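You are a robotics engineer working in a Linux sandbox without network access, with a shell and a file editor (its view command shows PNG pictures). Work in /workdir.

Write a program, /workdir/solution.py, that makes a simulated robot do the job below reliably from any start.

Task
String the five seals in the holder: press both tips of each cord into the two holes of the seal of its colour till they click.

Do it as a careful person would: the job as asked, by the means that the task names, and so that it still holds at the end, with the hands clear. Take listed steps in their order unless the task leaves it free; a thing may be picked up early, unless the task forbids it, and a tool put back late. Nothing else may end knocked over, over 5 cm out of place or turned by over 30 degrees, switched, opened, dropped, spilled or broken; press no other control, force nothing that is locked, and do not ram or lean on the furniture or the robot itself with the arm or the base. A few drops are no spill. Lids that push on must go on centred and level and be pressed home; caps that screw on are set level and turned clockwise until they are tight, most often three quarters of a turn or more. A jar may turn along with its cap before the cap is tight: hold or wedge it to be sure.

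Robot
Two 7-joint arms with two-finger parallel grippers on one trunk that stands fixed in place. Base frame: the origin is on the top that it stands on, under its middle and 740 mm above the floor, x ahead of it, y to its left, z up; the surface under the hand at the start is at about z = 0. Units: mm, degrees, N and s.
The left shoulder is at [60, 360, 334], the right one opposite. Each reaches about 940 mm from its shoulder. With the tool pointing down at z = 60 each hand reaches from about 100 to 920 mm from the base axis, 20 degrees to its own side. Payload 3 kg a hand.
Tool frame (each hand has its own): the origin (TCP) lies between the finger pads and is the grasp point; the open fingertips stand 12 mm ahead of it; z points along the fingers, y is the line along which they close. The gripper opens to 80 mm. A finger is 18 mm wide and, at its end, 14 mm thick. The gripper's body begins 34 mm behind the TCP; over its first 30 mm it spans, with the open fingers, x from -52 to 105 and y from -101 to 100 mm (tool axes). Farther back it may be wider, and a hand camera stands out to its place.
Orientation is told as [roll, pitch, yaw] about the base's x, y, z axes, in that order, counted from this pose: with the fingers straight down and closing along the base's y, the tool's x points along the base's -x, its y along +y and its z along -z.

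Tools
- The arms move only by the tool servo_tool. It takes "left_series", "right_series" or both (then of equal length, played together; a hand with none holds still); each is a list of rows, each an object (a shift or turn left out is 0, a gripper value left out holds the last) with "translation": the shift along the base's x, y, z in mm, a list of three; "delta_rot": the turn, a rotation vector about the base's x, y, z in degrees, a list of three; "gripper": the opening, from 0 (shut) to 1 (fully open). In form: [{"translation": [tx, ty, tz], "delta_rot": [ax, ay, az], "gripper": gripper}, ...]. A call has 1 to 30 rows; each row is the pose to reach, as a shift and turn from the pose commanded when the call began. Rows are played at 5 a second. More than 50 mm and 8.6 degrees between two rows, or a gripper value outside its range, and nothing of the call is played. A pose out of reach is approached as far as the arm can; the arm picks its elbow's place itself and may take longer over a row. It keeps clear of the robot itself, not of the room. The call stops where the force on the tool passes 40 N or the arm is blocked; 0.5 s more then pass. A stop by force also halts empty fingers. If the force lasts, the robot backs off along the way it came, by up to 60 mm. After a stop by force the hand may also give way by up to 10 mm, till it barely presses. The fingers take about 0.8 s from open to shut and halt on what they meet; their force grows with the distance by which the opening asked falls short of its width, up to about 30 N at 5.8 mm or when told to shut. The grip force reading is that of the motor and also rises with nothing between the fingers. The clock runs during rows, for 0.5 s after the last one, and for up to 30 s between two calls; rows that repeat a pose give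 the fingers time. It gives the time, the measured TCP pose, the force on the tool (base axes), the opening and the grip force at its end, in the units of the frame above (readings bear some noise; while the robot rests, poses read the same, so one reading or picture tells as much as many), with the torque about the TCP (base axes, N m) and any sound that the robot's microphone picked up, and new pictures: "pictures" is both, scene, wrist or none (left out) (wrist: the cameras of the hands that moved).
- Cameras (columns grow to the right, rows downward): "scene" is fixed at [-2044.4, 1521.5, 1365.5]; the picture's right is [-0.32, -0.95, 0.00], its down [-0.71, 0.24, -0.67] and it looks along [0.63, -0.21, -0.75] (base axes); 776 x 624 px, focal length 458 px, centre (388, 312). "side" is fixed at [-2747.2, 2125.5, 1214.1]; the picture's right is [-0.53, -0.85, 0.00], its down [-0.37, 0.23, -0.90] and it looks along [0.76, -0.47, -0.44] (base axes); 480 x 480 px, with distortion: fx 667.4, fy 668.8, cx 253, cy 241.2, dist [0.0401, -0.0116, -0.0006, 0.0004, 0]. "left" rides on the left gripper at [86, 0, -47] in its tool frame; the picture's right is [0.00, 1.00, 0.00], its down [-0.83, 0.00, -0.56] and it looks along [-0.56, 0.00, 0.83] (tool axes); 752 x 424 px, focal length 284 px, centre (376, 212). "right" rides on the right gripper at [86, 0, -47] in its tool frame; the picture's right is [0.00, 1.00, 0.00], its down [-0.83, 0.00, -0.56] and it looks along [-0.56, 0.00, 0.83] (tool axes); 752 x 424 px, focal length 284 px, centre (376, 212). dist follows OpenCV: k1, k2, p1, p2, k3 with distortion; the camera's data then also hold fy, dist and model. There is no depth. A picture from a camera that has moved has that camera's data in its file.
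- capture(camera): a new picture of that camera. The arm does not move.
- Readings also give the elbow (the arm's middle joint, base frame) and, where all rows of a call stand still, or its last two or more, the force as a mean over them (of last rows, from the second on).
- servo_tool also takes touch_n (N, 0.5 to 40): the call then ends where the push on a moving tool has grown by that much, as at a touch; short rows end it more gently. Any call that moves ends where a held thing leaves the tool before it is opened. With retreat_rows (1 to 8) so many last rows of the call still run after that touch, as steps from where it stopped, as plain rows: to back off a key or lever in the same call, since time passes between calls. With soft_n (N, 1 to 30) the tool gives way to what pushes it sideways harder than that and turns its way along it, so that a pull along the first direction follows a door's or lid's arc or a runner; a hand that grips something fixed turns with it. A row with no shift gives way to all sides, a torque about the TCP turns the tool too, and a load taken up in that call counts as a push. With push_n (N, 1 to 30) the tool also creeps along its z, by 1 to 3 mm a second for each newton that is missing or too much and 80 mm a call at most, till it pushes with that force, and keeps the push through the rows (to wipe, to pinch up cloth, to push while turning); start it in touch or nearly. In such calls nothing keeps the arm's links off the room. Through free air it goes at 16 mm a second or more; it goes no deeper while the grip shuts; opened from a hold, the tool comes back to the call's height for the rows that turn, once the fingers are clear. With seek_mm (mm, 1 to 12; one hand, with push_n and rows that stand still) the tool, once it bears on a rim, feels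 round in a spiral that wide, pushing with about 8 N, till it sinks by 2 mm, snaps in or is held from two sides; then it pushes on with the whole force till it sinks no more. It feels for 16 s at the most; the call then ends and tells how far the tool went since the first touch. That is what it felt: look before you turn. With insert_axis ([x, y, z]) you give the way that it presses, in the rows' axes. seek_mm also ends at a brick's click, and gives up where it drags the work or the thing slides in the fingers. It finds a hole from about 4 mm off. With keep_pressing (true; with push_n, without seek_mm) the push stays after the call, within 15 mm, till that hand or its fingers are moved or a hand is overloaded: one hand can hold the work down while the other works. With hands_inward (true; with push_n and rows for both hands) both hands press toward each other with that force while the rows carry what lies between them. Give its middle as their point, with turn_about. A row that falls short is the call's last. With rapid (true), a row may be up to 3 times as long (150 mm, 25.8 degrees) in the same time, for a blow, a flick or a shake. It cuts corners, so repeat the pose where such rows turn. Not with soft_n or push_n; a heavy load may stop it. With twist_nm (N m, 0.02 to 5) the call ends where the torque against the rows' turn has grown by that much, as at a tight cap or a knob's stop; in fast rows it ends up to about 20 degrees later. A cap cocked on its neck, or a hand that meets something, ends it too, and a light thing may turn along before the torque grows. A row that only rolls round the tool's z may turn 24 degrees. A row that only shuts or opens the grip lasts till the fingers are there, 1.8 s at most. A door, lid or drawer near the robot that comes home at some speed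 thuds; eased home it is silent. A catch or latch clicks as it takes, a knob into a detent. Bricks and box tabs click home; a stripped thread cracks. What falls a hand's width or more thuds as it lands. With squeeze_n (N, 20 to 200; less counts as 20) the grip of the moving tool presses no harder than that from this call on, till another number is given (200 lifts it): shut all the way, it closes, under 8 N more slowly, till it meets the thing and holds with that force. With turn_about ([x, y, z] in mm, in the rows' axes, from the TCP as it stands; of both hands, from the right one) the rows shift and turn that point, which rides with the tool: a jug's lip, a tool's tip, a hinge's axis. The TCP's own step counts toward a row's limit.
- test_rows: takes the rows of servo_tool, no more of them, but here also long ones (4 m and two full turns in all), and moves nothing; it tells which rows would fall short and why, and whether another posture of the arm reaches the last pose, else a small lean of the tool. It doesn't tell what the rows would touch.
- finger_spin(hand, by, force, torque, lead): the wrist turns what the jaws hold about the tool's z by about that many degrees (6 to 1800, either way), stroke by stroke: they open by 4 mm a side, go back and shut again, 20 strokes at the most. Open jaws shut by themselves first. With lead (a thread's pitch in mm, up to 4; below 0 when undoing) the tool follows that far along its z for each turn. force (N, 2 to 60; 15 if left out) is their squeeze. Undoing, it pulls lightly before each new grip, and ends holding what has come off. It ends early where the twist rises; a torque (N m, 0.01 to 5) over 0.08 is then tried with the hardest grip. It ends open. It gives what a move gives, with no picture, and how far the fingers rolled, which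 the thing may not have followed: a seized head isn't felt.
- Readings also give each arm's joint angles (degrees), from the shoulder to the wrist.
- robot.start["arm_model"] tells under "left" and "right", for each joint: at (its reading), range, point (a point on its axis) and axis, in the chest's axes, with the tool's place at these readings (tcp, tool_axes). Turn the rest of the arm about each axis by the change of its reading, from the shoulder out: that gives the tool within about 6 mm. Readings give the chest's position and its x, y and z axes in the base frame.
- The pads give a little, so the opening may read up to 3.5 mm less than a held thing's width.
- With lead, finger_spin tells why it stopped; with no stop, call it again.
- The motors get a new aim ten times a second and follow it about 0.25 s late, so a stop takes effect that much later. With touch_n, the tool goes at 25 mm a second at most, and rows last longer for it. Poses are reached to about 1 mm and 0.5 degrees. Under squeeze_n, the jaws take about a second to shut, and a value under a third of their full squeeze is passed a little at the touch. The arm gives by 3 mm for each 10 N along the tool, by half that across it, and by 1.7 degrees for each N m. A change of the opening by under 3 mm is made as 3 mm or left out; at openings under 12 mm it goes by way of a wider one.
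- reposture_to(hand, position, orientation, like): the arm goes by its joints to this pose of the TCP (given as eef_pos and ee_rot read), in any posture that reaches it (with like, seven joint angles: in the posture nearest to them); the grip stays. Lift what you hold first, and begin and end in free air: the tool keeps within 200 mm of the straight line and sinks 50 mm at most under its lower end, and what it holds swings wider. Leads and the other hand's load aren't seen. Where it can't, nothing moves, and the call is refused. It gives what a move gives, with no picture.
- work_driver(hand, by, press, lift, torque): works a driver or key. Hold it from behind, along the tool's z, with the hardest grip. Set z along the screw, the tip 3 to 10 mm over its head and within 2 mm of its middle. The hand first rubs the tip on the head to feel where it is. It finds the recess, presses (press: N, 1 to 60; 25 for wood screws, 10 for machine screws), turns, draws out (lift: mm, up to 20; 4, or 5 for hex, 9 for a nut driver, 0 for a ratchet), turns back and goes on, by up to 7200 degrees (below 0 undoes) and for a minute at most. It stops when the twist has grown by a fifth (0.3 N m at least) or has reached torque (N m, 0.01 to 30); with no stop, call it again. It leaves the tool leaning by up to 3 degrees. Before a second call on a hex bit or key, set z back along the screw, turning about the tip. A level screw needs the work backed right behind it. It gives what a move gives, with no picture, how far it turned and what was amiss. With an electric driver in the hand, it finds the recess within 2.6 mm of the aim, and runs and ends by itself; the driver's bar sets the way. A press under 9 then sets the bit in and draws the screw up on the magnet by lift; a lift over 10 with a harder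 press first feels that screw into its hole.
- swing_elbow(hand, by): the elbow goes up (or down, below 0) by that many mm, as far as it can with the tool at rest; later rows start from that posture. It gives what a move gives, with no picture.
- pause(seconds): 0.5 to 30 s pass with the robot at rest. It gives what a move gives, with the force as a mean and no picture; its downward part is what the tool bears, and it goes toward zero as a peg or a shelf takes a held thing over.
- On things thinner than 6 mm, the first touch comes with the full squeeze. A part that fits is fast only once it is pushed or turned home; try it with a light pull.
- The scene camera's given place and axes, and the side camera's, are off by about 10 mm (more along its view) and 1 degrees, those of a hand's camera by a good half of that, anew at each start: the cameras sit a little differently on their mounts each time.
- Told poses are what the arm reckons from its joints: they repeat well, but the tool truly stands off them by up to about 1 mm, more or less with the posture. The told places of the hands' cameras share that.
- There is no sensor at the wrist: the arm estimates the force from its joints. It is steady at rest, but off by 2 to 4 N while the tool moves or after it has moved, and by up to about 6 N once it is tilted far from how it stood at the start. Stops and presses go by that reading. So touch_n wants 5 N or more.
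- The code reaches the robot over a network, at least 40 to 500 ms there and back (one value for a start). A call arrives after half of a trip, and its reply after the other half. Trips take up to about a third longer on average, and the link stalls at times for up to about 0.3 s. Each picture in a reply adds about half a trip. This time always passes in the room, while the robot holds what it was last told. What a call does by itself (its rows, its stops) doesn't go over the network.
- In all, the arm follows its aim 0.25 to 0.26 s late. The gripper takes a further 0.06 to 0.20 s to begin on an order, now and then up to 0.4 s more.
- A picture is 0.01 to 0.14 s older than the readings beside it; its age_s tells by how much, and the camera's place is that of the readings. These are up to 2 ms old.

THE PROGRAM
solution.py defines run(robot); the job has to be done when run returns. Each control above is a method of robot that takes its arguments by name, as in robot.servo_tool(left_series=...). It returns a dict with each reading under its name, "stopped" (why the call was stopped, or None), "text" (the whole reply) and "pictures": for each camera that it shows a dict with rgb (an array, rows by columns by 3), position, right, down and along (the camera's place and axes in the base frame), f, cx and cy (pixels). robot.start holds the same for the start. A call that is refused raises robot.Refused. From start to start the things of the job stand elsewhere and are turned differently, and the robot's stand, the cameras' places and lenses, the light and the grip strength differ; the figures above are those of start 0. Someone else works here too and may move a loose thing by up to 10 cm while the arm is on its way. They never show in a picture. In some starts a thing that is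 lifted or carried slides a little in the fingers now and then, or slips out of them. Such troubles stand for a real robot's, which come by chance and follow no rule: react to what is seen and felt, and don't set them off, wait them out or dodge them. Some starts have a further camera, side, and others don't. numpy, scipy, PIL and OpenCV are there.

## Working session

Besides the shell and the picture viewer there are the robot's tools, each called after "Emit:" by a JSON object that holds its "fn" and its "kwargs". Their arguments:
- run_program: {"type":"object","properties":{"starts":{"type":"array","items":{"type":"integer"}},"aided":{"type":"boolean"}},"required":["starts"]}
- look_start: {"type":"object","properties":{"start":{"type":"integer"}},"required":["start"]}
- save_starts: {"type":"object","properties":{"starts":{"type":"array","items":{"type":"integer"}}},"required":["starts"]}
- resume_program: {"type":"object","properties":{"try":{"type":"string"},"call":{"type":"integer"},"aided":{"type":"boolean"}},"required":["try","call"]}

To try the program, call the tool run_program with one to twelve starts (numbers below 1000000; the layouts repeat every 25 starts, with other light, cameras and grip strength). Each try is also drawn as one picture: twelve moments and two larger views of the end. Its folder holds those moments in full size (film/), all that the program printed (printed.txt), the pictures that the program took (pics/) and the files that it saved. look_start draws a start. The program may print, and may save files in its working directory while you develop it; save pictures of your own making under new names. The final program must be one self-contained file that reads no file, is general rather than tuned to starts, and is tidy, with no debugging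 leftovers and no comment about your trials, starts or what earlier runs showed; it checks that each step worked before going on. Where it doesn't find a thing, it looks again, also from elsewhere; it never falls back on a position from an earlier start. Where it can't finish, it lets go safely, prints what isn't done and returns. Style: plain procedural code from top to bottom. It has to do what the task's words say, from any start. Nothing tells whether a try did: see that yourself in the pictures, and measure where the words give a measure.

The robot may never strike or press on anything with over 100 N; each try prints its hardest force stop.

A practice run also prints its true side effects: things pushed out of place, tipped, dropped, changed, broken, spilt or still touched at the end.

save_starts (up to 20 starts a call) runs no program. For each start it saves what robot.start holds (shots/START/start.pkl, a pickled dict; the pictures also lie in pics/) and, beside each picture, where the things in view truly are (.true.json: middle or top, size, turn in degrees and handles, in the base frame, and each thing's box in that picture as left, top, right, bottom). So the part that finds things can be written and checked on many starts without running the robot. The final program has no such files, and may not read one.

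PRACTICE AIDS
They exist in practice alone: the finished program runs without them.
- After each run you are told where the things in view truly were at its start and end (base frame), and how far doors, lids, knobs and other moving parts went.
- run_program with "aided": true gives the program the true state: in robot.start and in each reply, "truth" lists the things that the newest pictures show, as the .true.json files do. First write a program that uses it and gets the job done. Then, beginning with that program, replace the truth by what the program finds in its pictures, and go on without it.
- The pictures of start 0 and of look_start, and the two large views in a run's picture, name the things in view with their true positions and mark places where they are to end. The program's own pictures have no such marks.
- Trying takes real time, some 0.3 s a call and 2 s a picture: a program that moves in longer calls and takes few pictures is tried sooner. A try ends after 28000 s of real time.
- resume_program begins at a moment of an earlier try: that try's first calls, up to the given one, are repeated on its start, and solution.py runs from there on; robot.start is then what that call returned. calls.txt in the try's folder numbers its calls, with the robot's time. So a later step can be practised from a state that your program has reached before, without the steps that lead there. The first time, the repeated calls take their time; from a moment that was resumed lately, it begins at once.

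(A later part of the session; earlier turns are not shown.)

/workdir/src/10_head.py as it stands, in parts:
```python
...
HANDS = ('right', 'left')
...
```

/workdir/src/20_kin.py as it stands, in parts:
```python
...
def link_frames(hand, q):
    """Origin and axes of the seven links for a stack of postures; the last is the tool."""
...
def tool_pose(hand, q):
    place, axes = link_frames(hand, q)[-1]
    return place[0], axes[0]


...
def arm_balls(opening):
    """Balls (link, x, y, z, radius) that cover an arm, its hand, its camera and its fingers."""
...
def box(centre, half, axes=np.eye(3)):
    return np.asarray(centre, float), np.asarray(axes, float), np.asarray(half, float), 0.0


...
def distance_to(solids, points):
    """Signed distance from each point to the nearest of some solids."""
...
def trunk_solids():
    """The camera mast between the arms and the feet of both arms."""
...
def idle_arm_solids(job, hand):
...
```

```bash
cd /workdir && cat src/20_kin.py && cat dev/base.py && cat dev/exp.py
```

```text
# ---------------------------------------------------------------- kinematics

def shoulder(hand):
    return np.array([60.0, 360.0 * SIDE[hand], 334.0])


def turned(axes, about, angle):
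    """A stack of frames, each turned about one of its own axes (radians)."""
    i, j = (about + 1) % 3, (about + 2) % 3
    c, s = np.cos(angle)[:, None], np.sin(angle)[:, None]
    out = axes.copy()
    out[:, :, i] = c * axes[:, :, i] + s * axes[:, :, j]
    out[:, :, j] = c * axes[:, :, j] - s * axes[:, :, i]
    return out


def link_frames(hand, q):
    """Origin and axes of the seven links for a stack of postures; the last is the tool."""
    a = np.radians(np.atleast_2d(q))
    mirror = -SIDE[hand]
    top = np.tile(shoulder(hand), (len(a), 1))
    r1 = turned(np.tile(np.eye(3), (len(a), 1, 1)), 2, mirror * a[:, 0])
    r2 = turned(r1, 1, a[:, 1])
    r3 = turned(r2, 2, mirror * a[:, 2])
    elbow = top + r3 @ [ELBOW_OFFSET, 0, UPPER_ARM]
    r4 = turned(r3, 1, a[:, 3])
    wrist = elbow + r4 @ [-ELBOW_OFFSET, 0, FOREARM]
    r5 = turned(r4, 2, mirror * a[:, 4])
    r6 = turned(r5, 1, a[:, 5])
    tcp = wrist + r6 @ [-WRIST_OFFSET, 0, WRIST_TO_TCP]
    r7 = turned(r6, 2, mirror * a[:, 6])
    return [(top, r1), (top, r2), (elbow, r3), (elbow, r4), (wrist, r5), (wrist, r6), (tcp, r7)]


def tool_pose(hand, q):
    place, axes = link_frames(hand, q)[-1]
    return place[0], axes[0]


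def joint_room(q):
    return np.minimum(q - LIMITS[:, 0], LIMITS[:, 1] - q)


def postures(hand, place, axes, step=3.0):
    """The elbow-up postures that reach a tool pose, in closed form for a range of last joint angles."""
    mirror = -SIDE[hand]
    q7 = np.radians(np.arange(LIMITS[6, 0] + 4, LIMITS[6, 1] - 4, step))
    r6 = turned(np.tile(axes, (len(q7), 1, 1)), 2, -mirror * q7)
    span = place - r6 @ [-WRIST_OFFSET, 0, WRIST_TO_TCP] - shoulder(hand)
    a, b = np.hypot(UPPER_ARM, ELBOW_OFFSET), np.hypot(FOREARM, ELBOW_OFFSET)
    span6 = np.einsum('nij,ni->nj', r6, span)
    with np.errstate(invalid='ignore', divide='ignore'):
        q4 = (np.arccos(((span ** 2).sum(1) - a * a - b * b) / (2 * a * b))
              + np.arctan2(ELBOW_OFFSET, UPPER_ARM) + np.arctan2(ELBOW_OFFSET, FOREARM))
        along = ELBOW_OFFSET * np.sin(q4) + UPPER_ARM * np.cos(q4) + FOREARM
        spread = np.arccos(along / np.hypot(span6[:, 0], span6[:, 2]))
    found = []
    for wrist_way in (1, -1):
        q6 = (np.arctan2(-span6[:, 0], span6[:, 2]) + wrist_way * spread + 1.5) % (2 * np.pi) - 1.5
        r5 = turned(r6, 1, -q6)
        span5 = np.einsum('nij,ni->nj', r5, span)
        q5 = np.arctan2(span5[:, 1], -span5[:, 0])
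        r3 = turned(turned(r5, 2, -q5), 1, -q4)
        for s in (1, -1):
            q1 = np.arctan2(s * r3[:, 1, 2], s * r3[:, 0, 2])
            q2 = s * np.arccos(np.clip(r3[:, 2, 2], -1, 1))
            q3 = np.arctan2(s * r3[:, 2, 1], -s * r3[:, 2, 0])
            found.append(np.degrees(np.stack([mirror * q1, q2, mirror * q3, q4, mirror * q5, q6, q7], 1)))
    q = np.concatenate(found)
    return q[(joint_room(q) >= 4).all(1) & (np.abs(q[:, 2]) < 95) & (q[:, 0] > -45) & (np.abs(q[:, 1]) < 75)]


# ---------------------------------------------------------------- clearances

def arm_balls(opening):
    """Balls (link, x, y, z, radius) that cover an arm, its hand, its camera and its fingers."""
    finger = opening / 2 + 7
    balls = [(1, 0, 80, 0, 60), (1, 0, 30, 70, 60), (1, 0, 0, 160, 60),
             (2, -82, 0, -85, 60), (2, 0, 55, 0, 58), (3, 0, -55, 0, 58), (3, 0, 0, 0, 58), (3, -82, 0, 75, 60),
             (4, 0, 0, -235, 62), (4, 0, 45, -180, 52), (4, 0, 80, -130, 38), (4, 0, 90, -90, 36),
             (4, 0, 95, -50, 38), (4, 0, 45, 0, 52), (4, 0, 82, 0, 52),
             (5, 0, 0, 0, 52), (5, -45, 0, -5, 50), (5, -85, 0, 10, 50), (5, -86, 0, -38, 50), (5, -88, 0, 60, 48),
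             (6, 0, 50, -130, 27), (6, 0, 70, -127, 23), (6, 0, -65, -118, 12), (6, 0, -93, -112, 14),
             (6, 0, 0, -95, 33), (6, 26, 0, -120, 22), (6, -26, 0, -120, 22),
             (6, 91, 0, -59, 22), (6, 65, 0, -78, 12), (6, 45, 0, -85, 12)]
    balls += [(6, 0, y, z, 22) for y in (-83, -55, -28, 0, 28, 55, 83) for z in (-85, -52)]
    balls += [(6, -41, y, z, 15) for y in (-8, 8) for z in (-56, -76)]
    balls += [(6, 0, s * (finger + y), z, r) for s in (1, -1) for y, z, r in ((0, 2, 12), (8, -20, 14))]
    return np.array(balls, float)


def box(centre, half, axes=np.eye(3)):
    return np.asarray(centre, float), np.asarray(axes, float), np.asarray(half, float), 0.0


def rod(a, b, radius):
    """A capsule, told as a box without width that has a rounded skin."""
    a, b = np.asarray(a, float), np.asarray(b, float)
    z = unit(b - a)
    x = unit(np.cross(z, [0.31, 0.77, 0.55]))
    return (a + b) / 2, np.stack([x, np.cross(z, x), z], 1), np.array([0, 0, np.linalg.norm(b - a) / 2]), radius


def distance_to(solids, points):
    """Signed distance from each point to the nearest of some solids."""
    flat = np.ascontiguousarray(points.reshape(-1, 3).T, np.float32)
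    nearest = np.full(flat.shape[1], 1e4, np.float32)
    for centre, axes, half, skin in solids:
        d = np.abs(np.float32(axes.T) @ flat - np.float32(centre @ axes)[:, None]) - np.float32(half)[:, None]
        out = np.maximum(d, 0)
        gap = np.sqrt((out * out).sum(0)) + np.minimum(d.max(0), 0) - np.float32(skin)
        np.minimum(nearest, gap, out=nearest)
    return nearest.reshape(points.shape[:-1]).astype(float)


def trunk_solids():
    """The camera mast between the arms and the feet of both arms."""
    solids = [rod([0, 0, 100], [-160, 0, 900], 22), rod([0, 0, 0], [0, 0, 45], 52), box([-14, 0, 96], [90, 30, 10])]
    for hand in HANDS:
        x, y, z = shoulder(hand)
        solids += [rod([x, y, 0], [x, y, 70], 73), rod([x, y, 0], [x, y, z], 60),
                   box([x - 62, y, 10], [88, 95, 10]), box([x - 70, y, 60], [80, 65, 60])]
    return solids


def idle_arm_solids(job, hand):
    frames = [(place[0], axes[0]) for place, axes in link_frames(hand, joints(job, hand))]
    parts = [(0, (0, -80, 0), (0, 80, 0), 60), (0, (0, 0, -120), (0, -70, -20), 60), (1, (0, 60, 30), (0, 0, 230), 62),
             (2, (0, -60, 0), (0, 60, 0), 60), (3, (0, 0, 0), (-82, 0, 90), 65), (4, (0, 0, -260), (0, 70, 0), 68),
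             (5, (0, 0, 0), (-88, 0, -20), 62), (6, (0, 0, -220), (0, 0, -40), 55), (6, (0, -70, -80), (0, 70, -80), 58),
             (6, (0, 0, -80), (91, 0, -59), 25)]
    return [rod(frames[k][0] + frames[k][1] @ a, frames[k][0] + frames[k][1] @ b, r) for k, a, b, r in parts]


def clearances(job, hand, q, solids, opening=None):
    """For a stack of postures, how far each ball of the arm is from the solids and from the arm's own links."""
    balls = arm_balls(job.now[hand + '_opening'] if opening is None else opening)
    frames = link_frames(hand, q)
    link, radius = balls[:, 0].astype(int), balls[:, 4]
    centres = np.concatenate([frames[k][0][:, None] + balls[link == k, 1:4] @ frames[k][1].transpose(0, 2, 1)
                              for k in range(1, 7)], 1)
    gap = distance_to(solids, centres)
    own = [(0, link >= 4, [rod((0, -80, 0), (0, 80, 0), 60), rod((0, 0, -120), (0, -70, -20), 60)]),
           (4, link == 6, [rod((0, 0, 0), (0, 80, 0), 48), rod((0, 85, 0), (0, 70, -200), 36)])]
    for k, chosen, parts in own:
        local = (centres[:, chosen] - frames[k][0][:, None]) @ frames[k][1]
        gap[:, chosen] = np.minimum(gap[:, chosen], distance_to(parts, local))
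    return gap - radius


import numpy as np, cv2, pickle, time
from scipy.spatial.transform import Rotation as Rot
R0 = np.diag([-1., 1., -1.])
S = {}
def rot(v): return Rot.from_rotvec(np.radians(v)).as_matrix()
def rvec(R): return np.degrees(Rot.from_matrix(R).as_rotvec())
def pose(h, r=None):
    r = r or S['last']
    return np.array(r[h + '_eef_pos'], float), Rot.from_euler('xyz', r[h + '_ee_rot'], degrees=True).as_matrix() @ R0
def rpy(R): return Rot.from_matrix(R @ R0.T).as_euler('xyz', degrees=True)
def note(r):
    S['last'] = {**S.get('last', {}), **r}
    return r
def move(h, p, R, grip=None, step=40, turn=7.5, hold=0, **kw):
    p0, Ra = pose(h)
    d = np.array(p, float) - p0; w = rvec(R @ Ra.T)
    n = max(1, int(np.ceil(max(np.linalg.norm(d) / step, np.linalg.norm(w) / turn))))
    k = 0
    while k < n:
        m = min(28, n - k)
        rows = [{'translation': (d * (i + 1) / n).tolist(), 'delta_rot': (w * (i + 1) / n).tolist()} for i in range(m)]
        k += m
        if k == n: rows += [dict(rows[-1]) for _ in range(hold)]
        if grip is not None:
            for x in rows: x['gripper'] = grip / 80
        r = note(S['robot'].servo_tool(**{h + '_series': rows}, **kw))
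        if r['stopped']: print('STOP', r['stopped']); break
    q, Q = pose(h)
    print('move', h, np.round(p, 1), 'err', np.round(q - p, 1), np.round(rvec(Q @ R.T), 1), 'q', r[h + '_joint angles'], 'F', r[h+'_wrist_force'], 'open', r[h+'_opening'], extra(r))
    return r
def snap(h, name):
    r = S['robot'].capture(camera=h)
    pickle.dump({'pic': r['pictures'][h], 'last': {k: v for k, v in S['last'].items() if k != 'pictures'}, 'truth': r.get('truth')}, open(name + '.pkl', 'wb'))
    return r
def campose(c, R):
    return np.array(c, float) - R @ [86, 0, -47], R
np.set_printoptions(precision=1,suppress=True,linewidth=200)
def joints(h): return np.array(S['last'][h+'_joint angles'],float)
def bestq(h,p,R,near=None,**k):
    q=postures(h,np.array(p,float),R,step=3)
    if not len(q): return None
    c=clearance(h,q,**k)
    m=np.minimum(q-LIMITS[:,0],LIMITS[:,1]-q).min(1)
    near=joints(h) if near is None else near
    s=np.minimum(m,20)+3*np.minimum(c,15)-0.1*np.linalg.norm(q-near,axis=1)
    return q[s.argmax()]
def go(h,p,R,q=None):
    q=bestq(h,p,R) if q is None else q
    if q is None: print('NO IK'); return
    t0=S['last']['time_s']; q0=joints(h)
    print('  path clear', clearance(h,np.linspace(q0,q,30)).min())
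    try: r=note(S['robot'].reposture_to(hand=h,position=list(map(float,p)),orientation=rpy(R).tolist(),like=q.tolist()))
    except S['robot'].Refused as e:
        print('REFUSED',e); return
    a,A=pose(h)
    print('go',h,np.array(p,float),'err',a-p,rvec(A@R.T),'q',q,'dq',joints(h)-q,'dt',round(r['time_s']-t0,1),'max',np.abs(q-q0).max().round(),r['stopped'])
    return r
def extra(r):
    return {k:v for k,v in r.items() if not k.startswith(('left','right','chest','head')) and k not in('text','pictures','truth','stopped')}
def look_at(c,t,up=(0,0,1)):
    al=unit(np.array(t,float)-c); ri=unit(np.cross(up,al)); dn=np.cross(al,ri)
    Rc=np.array([[0,1,0],[-0.827,0,-0.5623],[-0.5623,0,0.827]]).T
    R=np.stack([ri,dn,al],1)@Rc.T
    R=Rot.from_matrix(R).as_matrix()
    return campose(c,R)
def grip(h,w,n=2,**k):
    r=note(S['robot'].servo_tool(**{h+'_series':[{'gripper':w/80}]*n},**k))
    print('grip',h,w,r[h+'_opening'],r[h+'_grasp_force'],r[h+'_wrist_force'],extra(r))
    return r
def tips(r,name):
    for x in r.get('truth',[]):
        if name in x['name']: print('   T',x['name'],x['centre'],x.get('yaw'),x.get('tilt'),{k:v for k,v in x.items() if k not in ('name','centre','size','yaw','tilt','foot_top_z','box','corners','top_z')})
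```

```bash
cd /workdir && head -c 5000 runs/009_start3/printed.txt; echo; cat dev/probe.py; ls runs/009_start3 runs/008_start3; cat runs/009_start3/calls.txt | cut -c1-220 | head -80
```

```text
[ 37.7  -7.3 -55.7 137.9   0.9  45.1 -20.7] [525.9 498.  245. ]
[ 50.7  -9.9   4.2 134.9   0.9  55.2 -45.9] [333.2  30.1 299.9]
right hand would fall short: row 23, 24, 25, 26, 27, 28, 29, 30 (row 23: the arm would meet the robot's body; short by 4.0 mm and 0.0 degrees; no clear posture reaches the last pose from here; it does with the tool turned by [0.0, 30.0, -1.0] degrees about the base axes) ['stopped', 'text', 'right hand would fall short', 'truth', 'pictures']
{'stopped': None, 'time_s': 14.2, 'right hand out of reach, approached as far as the arm can': "row 19 (row 19: the arm would meet the robot's body; short by 7.0 mm and 0.0 degrees)", "right joints allow a turn about the tool's z of": [140.0, -250.0], 'head pan, tilt': [17.8, 71.8], 'stops so far': '1, the hardest at 82 N', 'truth': [{'name': 'red cord', 'centre': [132.0, -40.0, 2.0], 'corners': [[190.0, -32.0, 4.0], [90.0, -19.0, 1.0], [85.0, -44.0, 1.0], [183.0, -70.0, 4.0]], 'top_z': 4.0}, {'name': 'gold cord', 'centre': [47.0, 220.0, 2.0], 'corners': [[106.0, 211.0, 4.0], [13.0, 252.0, 1.0], [1.0, 229.0, 1.0], [88.0, 177.0, 4.0]], 'top_z': 4.0}, {'name': 'blue cord', 'centre': [70.0, -163.0, 2.0], 'corners': [[128.0, -173.0, 4.0], [122.0, -135.0, 4.0], [23.0, -157.0, 1.0], [27.0, -182.0, 1.0]], 'top_z': 4.0}, {'name': 'green cord', 'centre': [151.0, 143.0, 2.0], 'corners': [[202.0, 185.0, 4.0], [195.0, 186.0, 4.0], [108.0, 125.0, 1.0], [122.0, 104.0, 1.0]], 'top_z': 4.0}, {'name': 'white cord', 'centre': [95.0, 63.0, 2.0], 'corners': [[154.0, 71.0, 4.0], [53.0, 84.0, 1.0], [48.0, 59.0, 1.0], [146.0, 33.0, 4.0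]], 'top_z': 4.0}, {'name': 'blue seal', 'centre': [271.0, 30.0, 31.0], 'size': [36.0, 11.0, 46.0], 'yaw': -91.0, 'tilt': 0, 'foot_top_z': [8.0, 54.0]}, {'name': 'green seal', 'centre': [271.0, -50.0, 31.0], 'size': [36.0, 11.0, 46.0], 'yaw': -90.0, 'tilt': 0, 'foot_top_z': [8.0, 54.0]}, {'name': 'gold seal', 'centre': [271.0, 110.0, 31.0], 'size': [36.0, 11.0, 46.0], 'yaw': -90.0, 'tilt': 0, 'foot_top_z': [8.0, 54.0]}, {'name': 'white seal', 'centre': [271.0, -130.0, 31.0], 'size': [36.0, 11.0, 46.0], 'yaw': -90.0, 'tilt': 0, 'foot_top_z': [8.0, 54.0]}, {'name': 'box of seals', 'centre': [516.0, 600.0, 50.0], 'size': [200.0, 130.0, 100.0], 'yaw': -85.0, 'tilt': 0, 'foot_top_z': [0.0, 100.0]}, {'name': 'red seal', 'centre': [271.0, 190.0, 31.0], 'size': [36.0, 11.0, 46.0], 'yaw': -90.0, 'tilt': 0, 'foot_top_z': [8.0, 54.0]}, {'name': 'seal chart', 'centre': [443.0, 131.0, 89.0], 'size': [300.0, 143.0, 179.0], 'yaw': -84.0, 'tilt': 0, 'foot_top_z': [0.0, 179.0]}], 'pictures': {}}
body end-plate went [-79.2  -0.1  13.4] [-1.2, 1.1, 89.6] gap -43.8 [ 1.  0. 30. 70. 60.] [ 62.5  14.   10.4 158.5 -25.1   9.4   7.9] None
cam-plate went [-81.7   0.1   0. ] [0.0, -0.1, 0.0] gap -43.8 [ 1.  0. 30. 70. 60.] [ 93.   14.7  -9.5 159.2  20.1   6.8  63.8] None
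box-plate went [-83.2   0.2  -0.3] [-0.1, -0.1, -179.9] gap -43.8 [ 1.  0. 30. 70. 60.] [  91.6   15.    -3.1  160.5   11.     4.6 -102.5] None
body-leftfoot went [-3.7  1.  -0.1] [0.0, 0.2, -179.9] gap -43.8 [ 1.  0. 30. 70. 60.] [ 75.6  35.5   3.3 120.3  -5.1  24.3 -97.2] None
refused right [ 86.2  29.6   0.3 132.7  -0.5  17.6 -73. ]
wrist-leftbase went [ -0.4 100.8   0.2] [0.2, -45.0, -55.1] gap -43.8 [ 1.  0. 30. 70. 60.] [  39.1   60.6   54.8   89.6  -66.4  103.7 -193.6] None
body-ownfoot went [-12.7  -6.4  -0.2] [-0.2, -0.1, -180.0] gap -43.8 [ 1.  0. 30. 70. 60.] [  55.1   16.6   -3.1  161.8 -143.3   -1.9   15.4] None

def joints(job, hand): return np.array(job.now[hand + '_joint angles'], float)
def run(robot):
    import re
    np.set_printoptions(precision=1,suppress=True,linewidth=200)
    job=SimpleNamespace(now=dict(robot.start))
    def rep(h,q):
        p,R=tool_pose(h,q)
        try: job.now.update(robot.reposture_to(hand=h,position=p.tolist(),orientation=Rotation.from_matrix(R@FINGERS_DOWN).as_euler('xyz',degrees=True).tolist(),like=list(map(float,q))))
        except robot.Refused as e: print('refused',h,q); return False
        return True
    rep('left',PARKED); print(joints(job,'left'),tool_pose('left',PARKED)[0])
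    rep('right',READY); print(joints(job,'right'),tool_pose('right',READY)[0])
    h='right'
    own=trunk_solids()+idle_arm_solids(job,'left')
    first=True
    for name,p,R,d in (('body end-plate',[215,0,30],leaning(-90,0),[-1,0,0]),('cam-plate',[215,0,40],leaning(180,0),[-1,0,0]),
                       ('box-plate',[170,0,35],leaning(0,0),[-1,0,0]),('body-leftfoot',[170,200,20],leaning(0,0),[-1,0.3,0]),
                       ('body-leftfoot2',[90,150,20],leaning(-20,0),[0,1,0]),('wrist-leftbase',[260,80,90],leaning(125,-45),[0,1,0]),('body-ownfoot',[150,-170,25],leaning(0,0),[-1,-0.5,0])):
        p=np.array(p,float); d=unit(d)
        up=np.array(job.now['right_eef_pos']); 
        job.now.update(robot.servo_tool(right_series=[{'translation':((np.array([215,up[1]*0.5,150])-up)*k/5).tolist()} for k in range(1,6)]))
        q=postures(h,p,R); c=clearances(job,h,q,own).min(1); s=np.minimum(c,40)+np.minimum(joint_room(q).min(1),20)-0.05*np.abs(q[:,2]); q0=q[s.argmax()]
        q=postures(h,p+[30,0,110],R); c=clearances(job,h,q,own).min(1); q1=q[(np.minimum(c,30)-0.2*np.linalg.norm(q-q0,axis=1)).argmax()]
        if not rep(h,q1) or not rep(h,q0): continue
        r=robot.test_rows(right_series=[{'translation':(d*4*k).tolist()} for k in range(1,31)])
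        if first: print(r['text'][:700], [k for k in r])
        r=robot.servo_tool(right_series=[{'translation':(d*5*k).tolist()} for k in range(1,25)],touch_n=12); job.now.update(r)
        if first: print({k:v for k,v in r.items() if not k.startswith(('left','right_','chest','text'))})
        first=False
        g=clearances(job,h,joints(job,h),own)[0]
        print(name,'went',(np.array(r['right_eef_pos'])-p),r['right_ee_rot'],'gap',g.min().round(1),arm_balls(80)[g.argmin()],joints(job,h),r['stopped'])
        job.now.update(robot.servo_tool(right_series=[{'translation':((p-r['right_eef_pos'])*k/4).tolist()} for k in range(1,5)]))
runs/008_start3:
calls.txt
film
film.png
i2.pkl
pics
printed.txt
solution.py

runs/009_start3:
calls.txt
film
film.png
pics
printed.txt
solution.py
1 2.4 s reposture_to
2 5.1 s reposture_to
3 6.8 s servo_tool
4 7.9 s reposture_to
5 9.5 s reposture_to
6 9.7 s test_rows
7 14.2 s servo_tool
8 15.9 s servo_tool
9 17.7 s servo_tool
10 20.7 s reposture_to
11 22.3 s reposture_to
12 22.5 s test_rows
13 26.9 s servo_tool
14 28.4 s servo_tool
15 30.1 s servo_tool
16 35.1 s reposture_to
17 37.2 s reposture_to
18 37.5 s test_rows
19 42.6 s servo_tool
20 44.1 s servo_tool
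21 45.9 s servo_tool
22 47.8 s reposture_to
23 49.2 s reposture_to
24 49.4 s test_rows
25 50.5 s servo_tool
26 52.0 s servo_tool
27 53.7 s servo_tool
28 55.3 s reposture_to
29 57.2 s servo_tool
30 60.6 s reposture_to
31 61.8 s reposture_to
32 62.0 s test_rows
33 66.8 s servo_tool
34 68.3 s servo_tool
35 70.1 s servo_tool
36 76.0 s reposture_to
37 79.3 s reposture_to
38 79.5 s test_rows
39 81.0 s servo_tool
40 82.5 s servo_tool
```

```bash
cd /workdir && ls shots/0 shots/0/pics; python3 -c "
import json,glob
for f in sorted(glob.glob('shots/0/pics/*.true.json'))[:]:
    d=json.load(open(f)); print(f, type(d), len(d))
d=json.load(open(sorted(glob.glob('shots/0/pics/*scene*.true.json'))[0]))
print(json.dumps(d)[:5000])
"
```

```text
shots/0:
pics
start.pkl

shots/0/pics:
000_left.json
000_left.png
000_left.true.json
000_right.json
000_right.png
000_right.true.json
000_scene.json
000_scene.png
000_scene.true.json
000_side.json
000_side.png
000_side.true.json
shots/0/pics/000_left.true.json <class 'dict'> 2
shots/0/pics/000_right.true.json <class 'dict'> 2
shots/0/pics/000_scene.true.json <class 'dict'> 2
shots/0/pics/000_side.true.json <class 'dict'> 2
{"time_s": 0.0, "things": [{"name": "seal chart", "centre": [434.0, -86.0, 89.0], "size": [300.0, 143.0, 179.0], "yaw": -72.0, "tilt": 0, "foot_top_z": [0.0, 179.0], "box": [482, 80, 531, 126]}, {"name": "gold seal", "centre": [271.0, 110.0, 31.0], "size": [36.0, 11.0, 46.0], "yaw": -90.0, "tilt": 0, "foot_top_z": [8.0, 54.0]}, {"name": "box of seals", "centre": [516.0, 600.0, 50.0], "size": [200.0, 130.0, 100.0], "yaw": -85.0, "tilt": 0, "foot_top_z": [0.0, 100.0], "box": [382, 105, 421, 137]}, {"name": "green seal", "centre": [271.0, -50.0, 31.0], "size": [36.0, 11.0, 46.0], "yaw": -90.0, "tilt": 0, "foot_top_z": [8.0, 54.0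]}, {"name": "white seal", "centre": [271.0, -130.0, 31.0], "size": [36.0, 11.0, 46.0], "yaw": -90.0, "tilt": 0, "foot_top_z": [8.0, 54.0]}, {"name": "blue seal", "centre": [271.0, 30.0, 31.0], "size": [36.0, 11.0, 46.0], "yaw": -90.0, "tilt": 0, "foot_top_z": [8.0, 54.0]}]}
```

```bash
cd /workdir && ls runs/004_start3 runs/004_start3/pics runs/005_start3/pics runs/006_start3/pics runs/007_start3/pics runs/008_start3/pics | tr '\n' ' '; cat dev/mont.py
```

```text
runs/004_start3: a0.pkl a1.pkl a2.pkl a3.pkl a4.pkl a5.pkl a6.pkl a7.pkl calls.txt film film.png pics printed.txt solution.py  runs/004_start3/pics: 000_left.json 000_left.png 000_right.json 000_right.png 000_scene.json 000_scene.png 000_side.json 000_side.png 004_left.json 004_left.png 006_left.json 006_left.png 009_left.json 009_left.png 011_left.json 011_left.png 014_left.json 014_left.png 017_left.json 017_left.png 020_left.json 020_left.png 021_scene.json 021_scene.png  runs/005_start3/pics: 000_left.json 000_left.png 000_right.json 000_right.png 000_scene.json 000_scene.png 000_side.json 000_side.png 004_right.json 004_right.png 007_right.json 007_right.png 010_right.json 010_right.png 014_left.json 014_left.png  runs/006_start3/pics: 000_left.json 000_left.png 000_right.json 000_right.png 000_scene.json 000_scene.png 000_side.json 000_side.png 007_right.json 007_right.png 012_right.json 012_right.png 015_right.json 015_right.png 017_right.json 017_right.png 021_right.json 021_right.png 023_left.json 023_left.png  runs/007_start3/pics: 023_left.json 023_left.png 034_right.json 034_right.png 036_right.json 036_right.png 054_right.json 054_right.png  runs/008_start3/pics: 106_right.json 106_right.png import sys, cv2, numpy as np
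out=sys.argv[1]; cols=int(sys.argv[2]); sc=float(sys.argv[3]); fs=sys.argv[4:]
ims=[]
for f in fs:
    crop=None
    if ':' in f: f,c=f.split(':'); crop=list(map(int,c.split(',')))
    im=cv2.imread(f)
    if crop: im=im[crop[1]:crop[3],crop[0]:crop[2]]
    im=cv2.resize(im,None,fx=sc,fy=sc,interpolation=cv2.INTER_CUBIC if sc>1 else cv2.INTER_AREA)
    cv2.putText(im,f.split('/')[-1][:-4],(4,14),0,0.5,(0,255,255),1)
    ims.append(im)
H=max(i.shape[0] for i in ims); W=max(i.shape[1] for i in ims)
ims=[cv2.copyMakeBorder(i,0,H-i.shape[0],0,W-i.shape[1],0) for i in ims]
while len(ims)%cols: ims.append(np.zeros_like(ims[0]))
cv2.imwrite(out,np.vstack([np.hstack(ims[i:i+cols]) for i in range(0,len(ims),cols)]))
```

View /workdir/runs/008_start3/film.png

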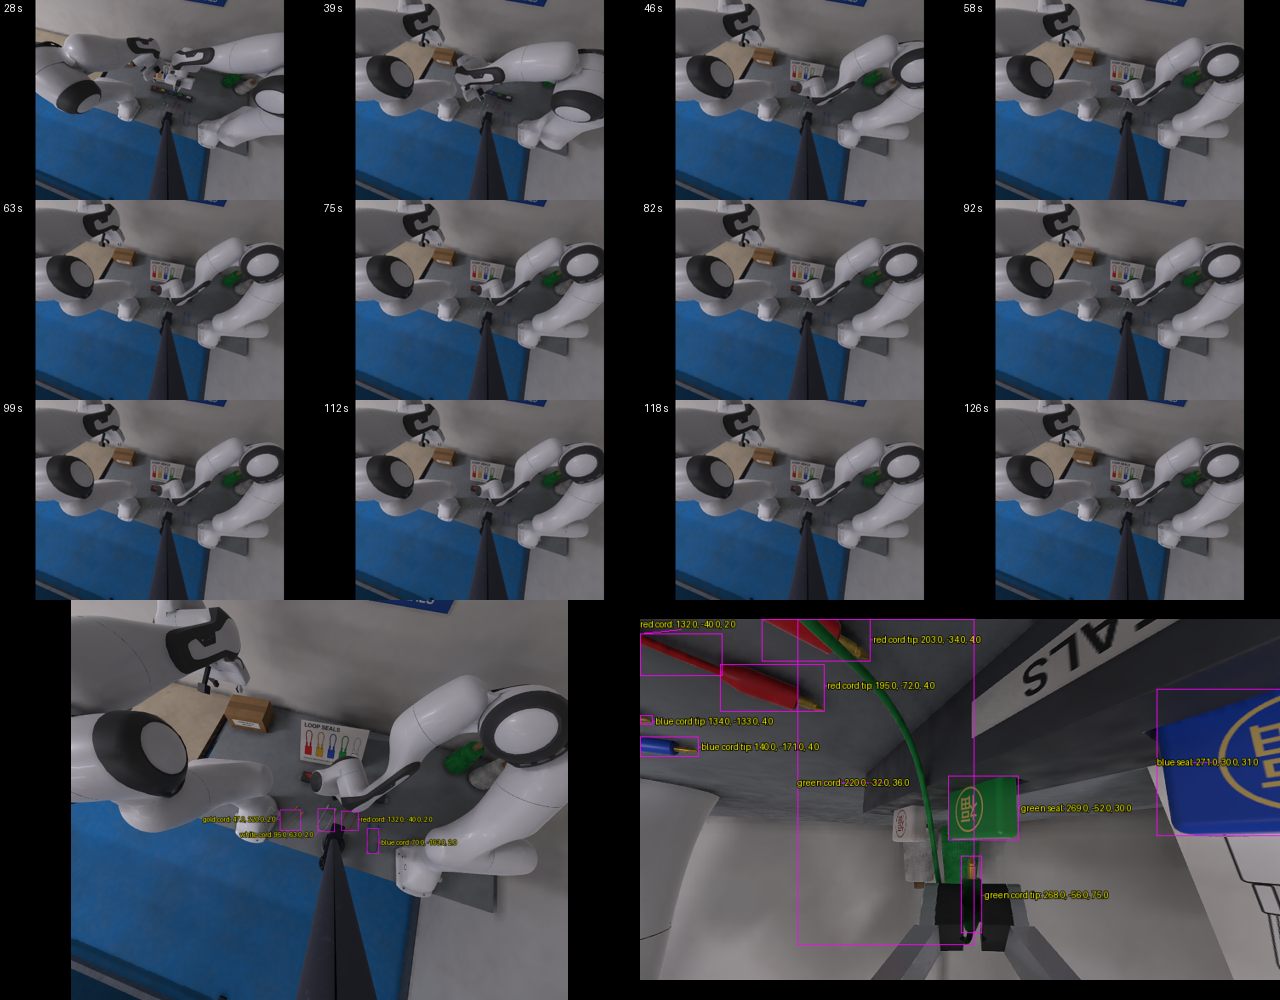

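```bash
cd /workdir && python3 dev/mont.py /tmp/m.png 2 1 runs/005_start3/pics/004_right.png runs/005_start3/pics/007_right.png runs/005_start3/pics/010_right.png runs/006_start3/pics/007_right.png runs/006_start3/pics/012_right.png runs/006_start3/pics/017_right.png runs/007_start3/pics/034_right.png runs/007_start3/pics/036_right.png
```

```text
(no output)
```

View /tmp/m.png

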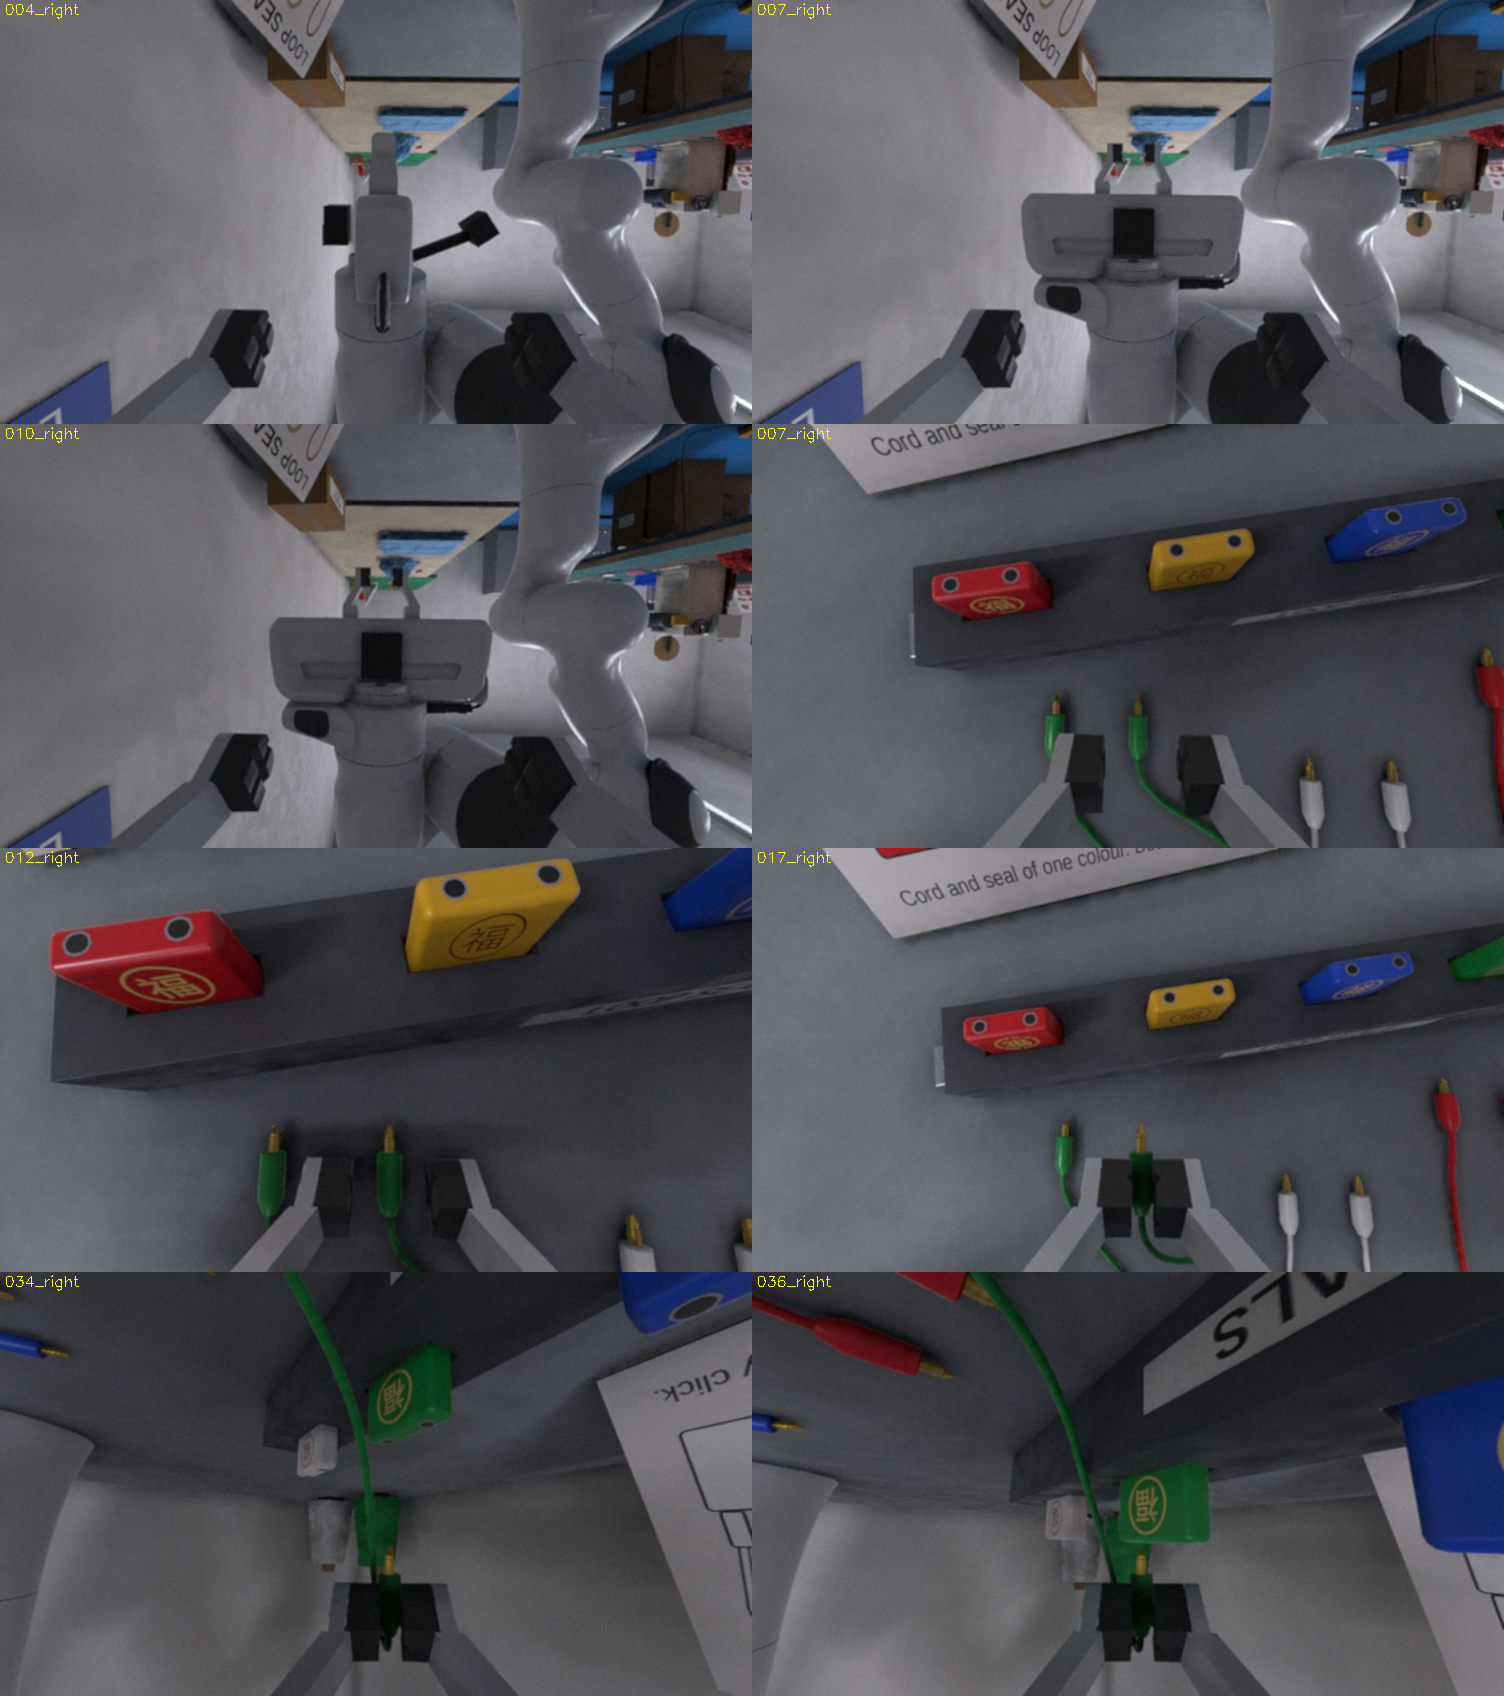

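```bash
cd /workdir && cat > /tmp/cal.py <<'E'
exec(open('src/10_head.py').read()); exec(open('src/20_kin.py').read())
np.set_printoptions(precision=1,suppress=True,linewidth=200)
def joints(job,h): return job.q[h]
job=SimpleNamespace(q={'left':np.array([37.7,-7.3,-55.7,137.9,0.9,45.1,-20.7])},now={'right_opening':80})
Q={'bodyend-plate':[62.5,14,10.4,158.5,-25.1,9.4,7.9],'cam-plate':[93,14.7,-9.5,159.2,20.1,6.8,63.8],'box-plate':[91.6,15,-3.1,160.5,11,4.6,-102.5],
'body-lfoot':[75.6,35.5,3.3,120.3,-5.1,24.3,-97.2],'refused':[86.2,29.6,0.3,132.7,-0.5,17.6,-73],'wrist-lbase':[39.1,60.6,54.8,89.6,-66.4,103.7,-193.6],'ownfoot':[55.1,16.6,-3.1,161.8,-143.3,-1.9,15.4]}
T=trunk_solids()
groups={'mast':T[:3],'own':T[3:7],'lbase':T[7:],'larm':idle_arm_solids(job,'left'),'holder':[box([271,30,15],[23,200,15])]+[box([271,30+80*k,31],[5.5,18,23]) for k in range(-2,3)]}
B=arm_balls(80)
for n,q in Q.items():
    q=np.array(q,float); fr=link_frames('right',q)
    c=np.array([fr[int(b[0])][0][0]+fr[int(b[0])][1][0]@b[1:4] for b in B])
    print(n, tool_pose('right',q)[0])
    for g,s in groups.items():
        d=distance_to(s,c)-B[:,4]
        if g=='own': d[B[:,0]<=3]=999
        print('   ',g,d.min().round(1),B[d.argmin()],c[d.argmin()])
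E
python3 /tmp/cal.py; grep -n "short\|reach" runs/009_start3/printed.txt | cut -c1-200 | head
```

```text
bodyend-plate [135.7  -0.5  42.9]
    mast -29.2 [  6.   0.  83. -52.  22.] [51.7  1.2 93.2]
    own 154.0 [ 4.  0. 82.  0. 52.] [ 61.6 -94.1 250.5]
    lbase 225.0 [  6. -41.   8. -56.  15.] [126.9  41.7  97.9]
    larm 210.9 [  5. -86.   0. -38.  50.] [131.    2.6 287.9]
    holder 43.2 [  6.   0. -83. -52.  22.] [217.7  -0.1  96.6]
cam-plate [133.2  -0.3  39.6]
    mast -29.5 [  6.  91.   0. -59.  22.] [42.1 -0.3 98.5]
    own 171.1 [ 5.  0.  0.  0. 52.] [ 94.2 -78.9 246.7]
    lbase 179.3 [  6.   0.  83. -52.  22.] [133.1  82.8  91.4]
    larm 212.4 [   6.    0.   70. -127.   23.] [133.   69.9 166.5]
    holder 83.8 [  6. -41.   8. -56.  15.] [174.1   7.8  95.6]
box-plate [86.5 -0.2 34.6]
    mast -19.7 [  6. -41.  -8. -56.  15.] [45.6  7.6 90.7]
    own 161.9 [ 5.  0.  0.  0. 52.] [ 68.  -86.2 241.6]
    lbase 172.1 [  6.   0. -83. -52.  22.] [86.4 82.7 86.6]
    larm 197.0 [   6.    0.  -93. -112.   14.] [ 86.4  92.7 146.6]
    holder 72.8 [  6.  91.   0. -59.  22.] [177.6  -0.   93.5]
body-lfoot [166.1 201.4  20.4]
    mast 75.2 [   4.    0.   80. -130.   38.] [ 68.3  70.8 345.6]
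    own 279.6 [   4.    0.    0. -235.   62.] [142.1  18.1 441.5]
    lbase 35.0 [  6.   0. -83. -52.  22.] [165.8 284.4  72.4]
    larm 72.7 [  5. -86.   0. -38.  50.] [165.1 199.4 265.4]
    holder 5.1 [  6.  91.   0. -59.  22.] [256.9 201.6  79.7]
refused [ 90.6 150.6  20.4]
    mast -4.0 [  4.   0.  90. -90.  36.] [ -5.5  39.9 313. ]
    own 248.7 [   4.    0.    0. -235.   62.] [ 82.   -9.  451.1]
    lbase 49.2 [  6.   0. -83. -52.  22.] [119.  228.5  72.6]
    larm 69.4 [  5. -86.   0. -38.  50.] [ 90.4 148.2 265.4]
    holder 65.3 [  6.  91.   0. -59.  22.] [176.1 119.3  79.4]
wrist-lbase [259.8 181.   90. ]
    mast 142.9 [  6.   0. -83. -52.  22.] [170.7 163.4 126.7]
    own 339.5 [   4.    0.    0. -235.   62.] [261.8  47.2 414.2]
    lbase -2.0 [  5. -86.   0. -38.  50.] [160.8 321.1 264.9]
    larm 6.9 [  5. -86.   0. -38.  50.] [160.8 321.1 264.9]
    holder 29.5 [ 6.  0. 47.  2. 12.] [299.2 206.7  88.7]
ownfoot [ 137.1 -176.3   24.9]
    mast 66.4 [  6.   0. -83. -85.  22.] [137.3 -93.6 110.3]
    own 32.0 [  6.   0.  83. -52.  22.] [ 137.3 -259.5   76.6]
    lbase 344.6 [  6.   0. -83. -52.  22.] [137.2 -93.5  77.3]
    larm 369.1 [   6.    0.  -93. -112.   14.] [137.3 -83.8 137.3]
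    holder 33.5 [  6.  91.   0. -59.  22.] [ 228.3 -176.5   83.7]
3:right hand would fall short: row 23, 24, 25, 26, 27, 28, 29, 30 (row 23: the arm would meet the robot's body; short by 4.0 mm and 0.0 degrees; no clear posture reaches the last pose from here; it do
4:{'stopped': None, 'time_s': 14.2, 'right hand out of reach, approached as far as the arm can': "row 19 (row 19: the arm would meet the robot's body; short by 7.0 mm and 0.0 degrees)", "right joints 
```

```bash
cd /workdir && cat > /tmp/st.py <<'E'
exec(open('src/10_head.py').read()); exec(open('src/20_kin.py').read())
import pickle,json,glob
np.set_printoptions(precision=1,suppress=True,linewidth=200)
out={}
for s in range(25):
    d=pickle.load(open(f'shots/{s}/start.pkl','rb'))
    e=[np.linalg.norm(tool_pose(h,np.array(d[h+'_joint angles']))[0]-d[h+'_eef_pos']) for h in HANDS]
    T={}
    for f in glob.glob(f'shots/{s}/pics/*.true.json'):
        for t in json.load(open(f))['things']: T[t['name']]=t
    c=T.get('seal chart')
    print(s,np.round(e,1),np.array(d['left_eef_pos']),np.array(d['right_eef_pos']),c and (c['centre'][:2],c['yaw']), [ (n,T[n]['centre']) for n in T if 'cone' in n or 'spool' in n][:1])
    out[s]={k:v for k,v in d.items() if k not in('pictures','text')}
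    out[s]['things']=T
pickle.dump(out,open('dev/starts.pkl','wb'))
print(sorted({n for s in out for n in out[s]['things']}))
print([k for k in d], [k for k in d['pictures']['left']])
E
python3 /tmp/st.py; python3 dev/mont.py /tmp/m.png 2 1 runs/004_start3/pics/004_left.png runs/004_start3/pics/006_left.png runs/004_start3/pics/009_left.png runs/004_start3/pics/011_left.png runs/004_start3/pics/014_left.png runs/004_start3/pics/017_left.png
```

```text
0 [0.4 0.3] [490.8 269.  264.7] [552.9 -87.5 311.5] ([434.0, -86.0], -72.0) []
1 [0.3 0.4] [556.4 -60.1 294. ] [ 345.3 -457.8  309.3] ([487.0, 49.0], -66.0) [('green cord cone', [556.0, -570.0, 84.0])]
2 [0.3 0.4] [555.8 -66.6 349.1] [ 435.6 -541.9  287.5] ([453.0, 5.0], -67.0) [('green cord cone', [556.0, -570.0, 84.0])]
3 [0.3 0.2] [569.  369.5 350.7] [556.2 -66.  328.9] ([443.0, 131.0], -84.0) []
4 [0.6 0.1] [541.3 155.3 349.4] [ 497.7 -254.6  261.7] ([532.0, 30.0], -95.0) [('green cord cone', [556.0, -520.0, 84.0])]
5 [0.7 0.4] [422.3 330.7 355.1] [ 541.7 -122.4  354.1] ([463.0, 23.0], -117.0) [('green cord cone', [556.0, -470.0, 84.0])]
6 [0.6 0.3] [549.3 109.3 267.2] [ 562.2 -338.6  298.3] ([442.0, 71.0], -98.0) [('green cord cone', [556.0, -520.0, 84.0])]
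7 [0.2 0.3] [558.4 -41.8 337.3] [ 367.9 -414.2  261.3] ([406.0, 22.0], -83.0) [('green cord cone', [556.0, -570.0, 84.0])]
8 [0.8 0.4] [488.5 372.4 317.9] [ 548.  -112.   283.4] ([408.0, 84.0], -93.0) []
9 [0.1 0.6] [518.9 307.  311.9] [ 545.2 -162.   250.1] ([489.0, -19.0], -86.0) [('green cord cone', [556.0, -470.0, 84.0])]
10 [0.6 0.1] [545.4 308.9 263.9] [ 586.3 -143.8  312.9] ([459.0, -83.0], -66.0) [('green cord cone', [556.0, -470.0, 84.0])]
11 [0.3 0.6] [543.6 392.5 302. ] [ 536.3 -161.1  290.8] ([443.0, 32.0], -76.0) [('green cord cone', [556.0, -470.0, 84.0])]
12 [1.  0.6] [488.1 330.9 266.8] [ 571.6 -148.9  292.4] ([479.0, 91.0], -95.0) [('green cord cone', [556.0, -470.0, 84.0])]
13 [0.5 0.5] [574.  378.1 257.2] [ 474.  -102.5  253.2] ([481.0, 14.0], -114.0) [('green cord cone', [556.0, -470.0, 84.0])]
14 [0.4 1.2] [485.6  14.7 250.3] [ 344.5 -447.6  297.7] ([537.0, -71.0], -92.0) [('green cord cone', [556.0, -570.0, 84.0])]
15 [0.6 0.5] [444.1 364.8 331.6] [477.9 -84.9 354.7] ([471.0, 5.0], -107.0) []
16 [0.4 0.3] [532.2  37.8 327.7] [ 410.4 -547.   355.4] ([483.0, -58.0], -111.0) [('green cord cone', [556.0, -570.0, 84.0])]
17 [0.6 0.6] [501.  271.  349.9] [ 468.6 -126.1  257.1] ([477.0, -101.0], -110.0) [('green cord cone', [556.0, -470.0, 84.0])]
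18 [0.6 0.6] [489.8 353.5 255. ] [553.4 -87.8 268.9] ([476.0, -17.0], -100.0) [('green cord cone', [556.0, -470.0, 84.0])]
19 [0.9 0.3] [494.  329.6 252.4] [551.  -99.4 301.5] ([492.0, -48.0], -76.0) [('green cord cone', [556.0, -470.0, 84.0])]
20 [0.6 0.7] [504.9 354.6 281.3] [ 539.2 -103.9  261. ] ([483.0, 83.0], -109.0) [('green cord cone', [556.0, -470.0, 84.0])]
21 [0.4 0.5] [468.7 306.4 282. ] [556.5 -61.2 340.3] ([497.0, 166.0], -80.0) []
22 [0.5 0.4] [533.4 372.4 304.3] [552.3 -94.7 330.6] ([429.0, 34.0], -104.0) []
23 [0.7 0.2] [471.8 506.3 355.9] [526.4  74.1 257.2] ([452.0, 47.0], -116.0) []
24 [0.3 0.4] [582.3 335.  246.8] [513.7 -67.3 348.8] ([419.0, -86.0], -99.0) []
['blue cord', 'blue cord tip', 'blue seal', 'box of seals', 'gold cord', 'gold cord tip', 'gold seal', 'green cord', 'green cord cone', 'green cord tip', 'green seal', 'red cord', 'red cord tip', 'red seal', 'seal chart', 'white cord', 'white cord cone', 'white cord tip', 'white seal']
['stopped', 'text', 'time_s', 'left_eef_pos', 'left_ee_rot', 'left_wrist_force', 'left_ft_torque', 'left_opening', 'left_grasp_force', 'left_joint angles', 'left_elbow', 'right_eef_pos', 'right_ee_rot', 'right_wrist_force', 'right_ft_torque', 'right_opening', 'right_grasp_force', 'right_joint angles', 'right_elbow', 'chest position', 'chest axes', 'pictures', 'arm_model'] ['position', 'right', 'down', 'along', 'f', 'cx', 'cy', 'age_s', 'rgb']
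```

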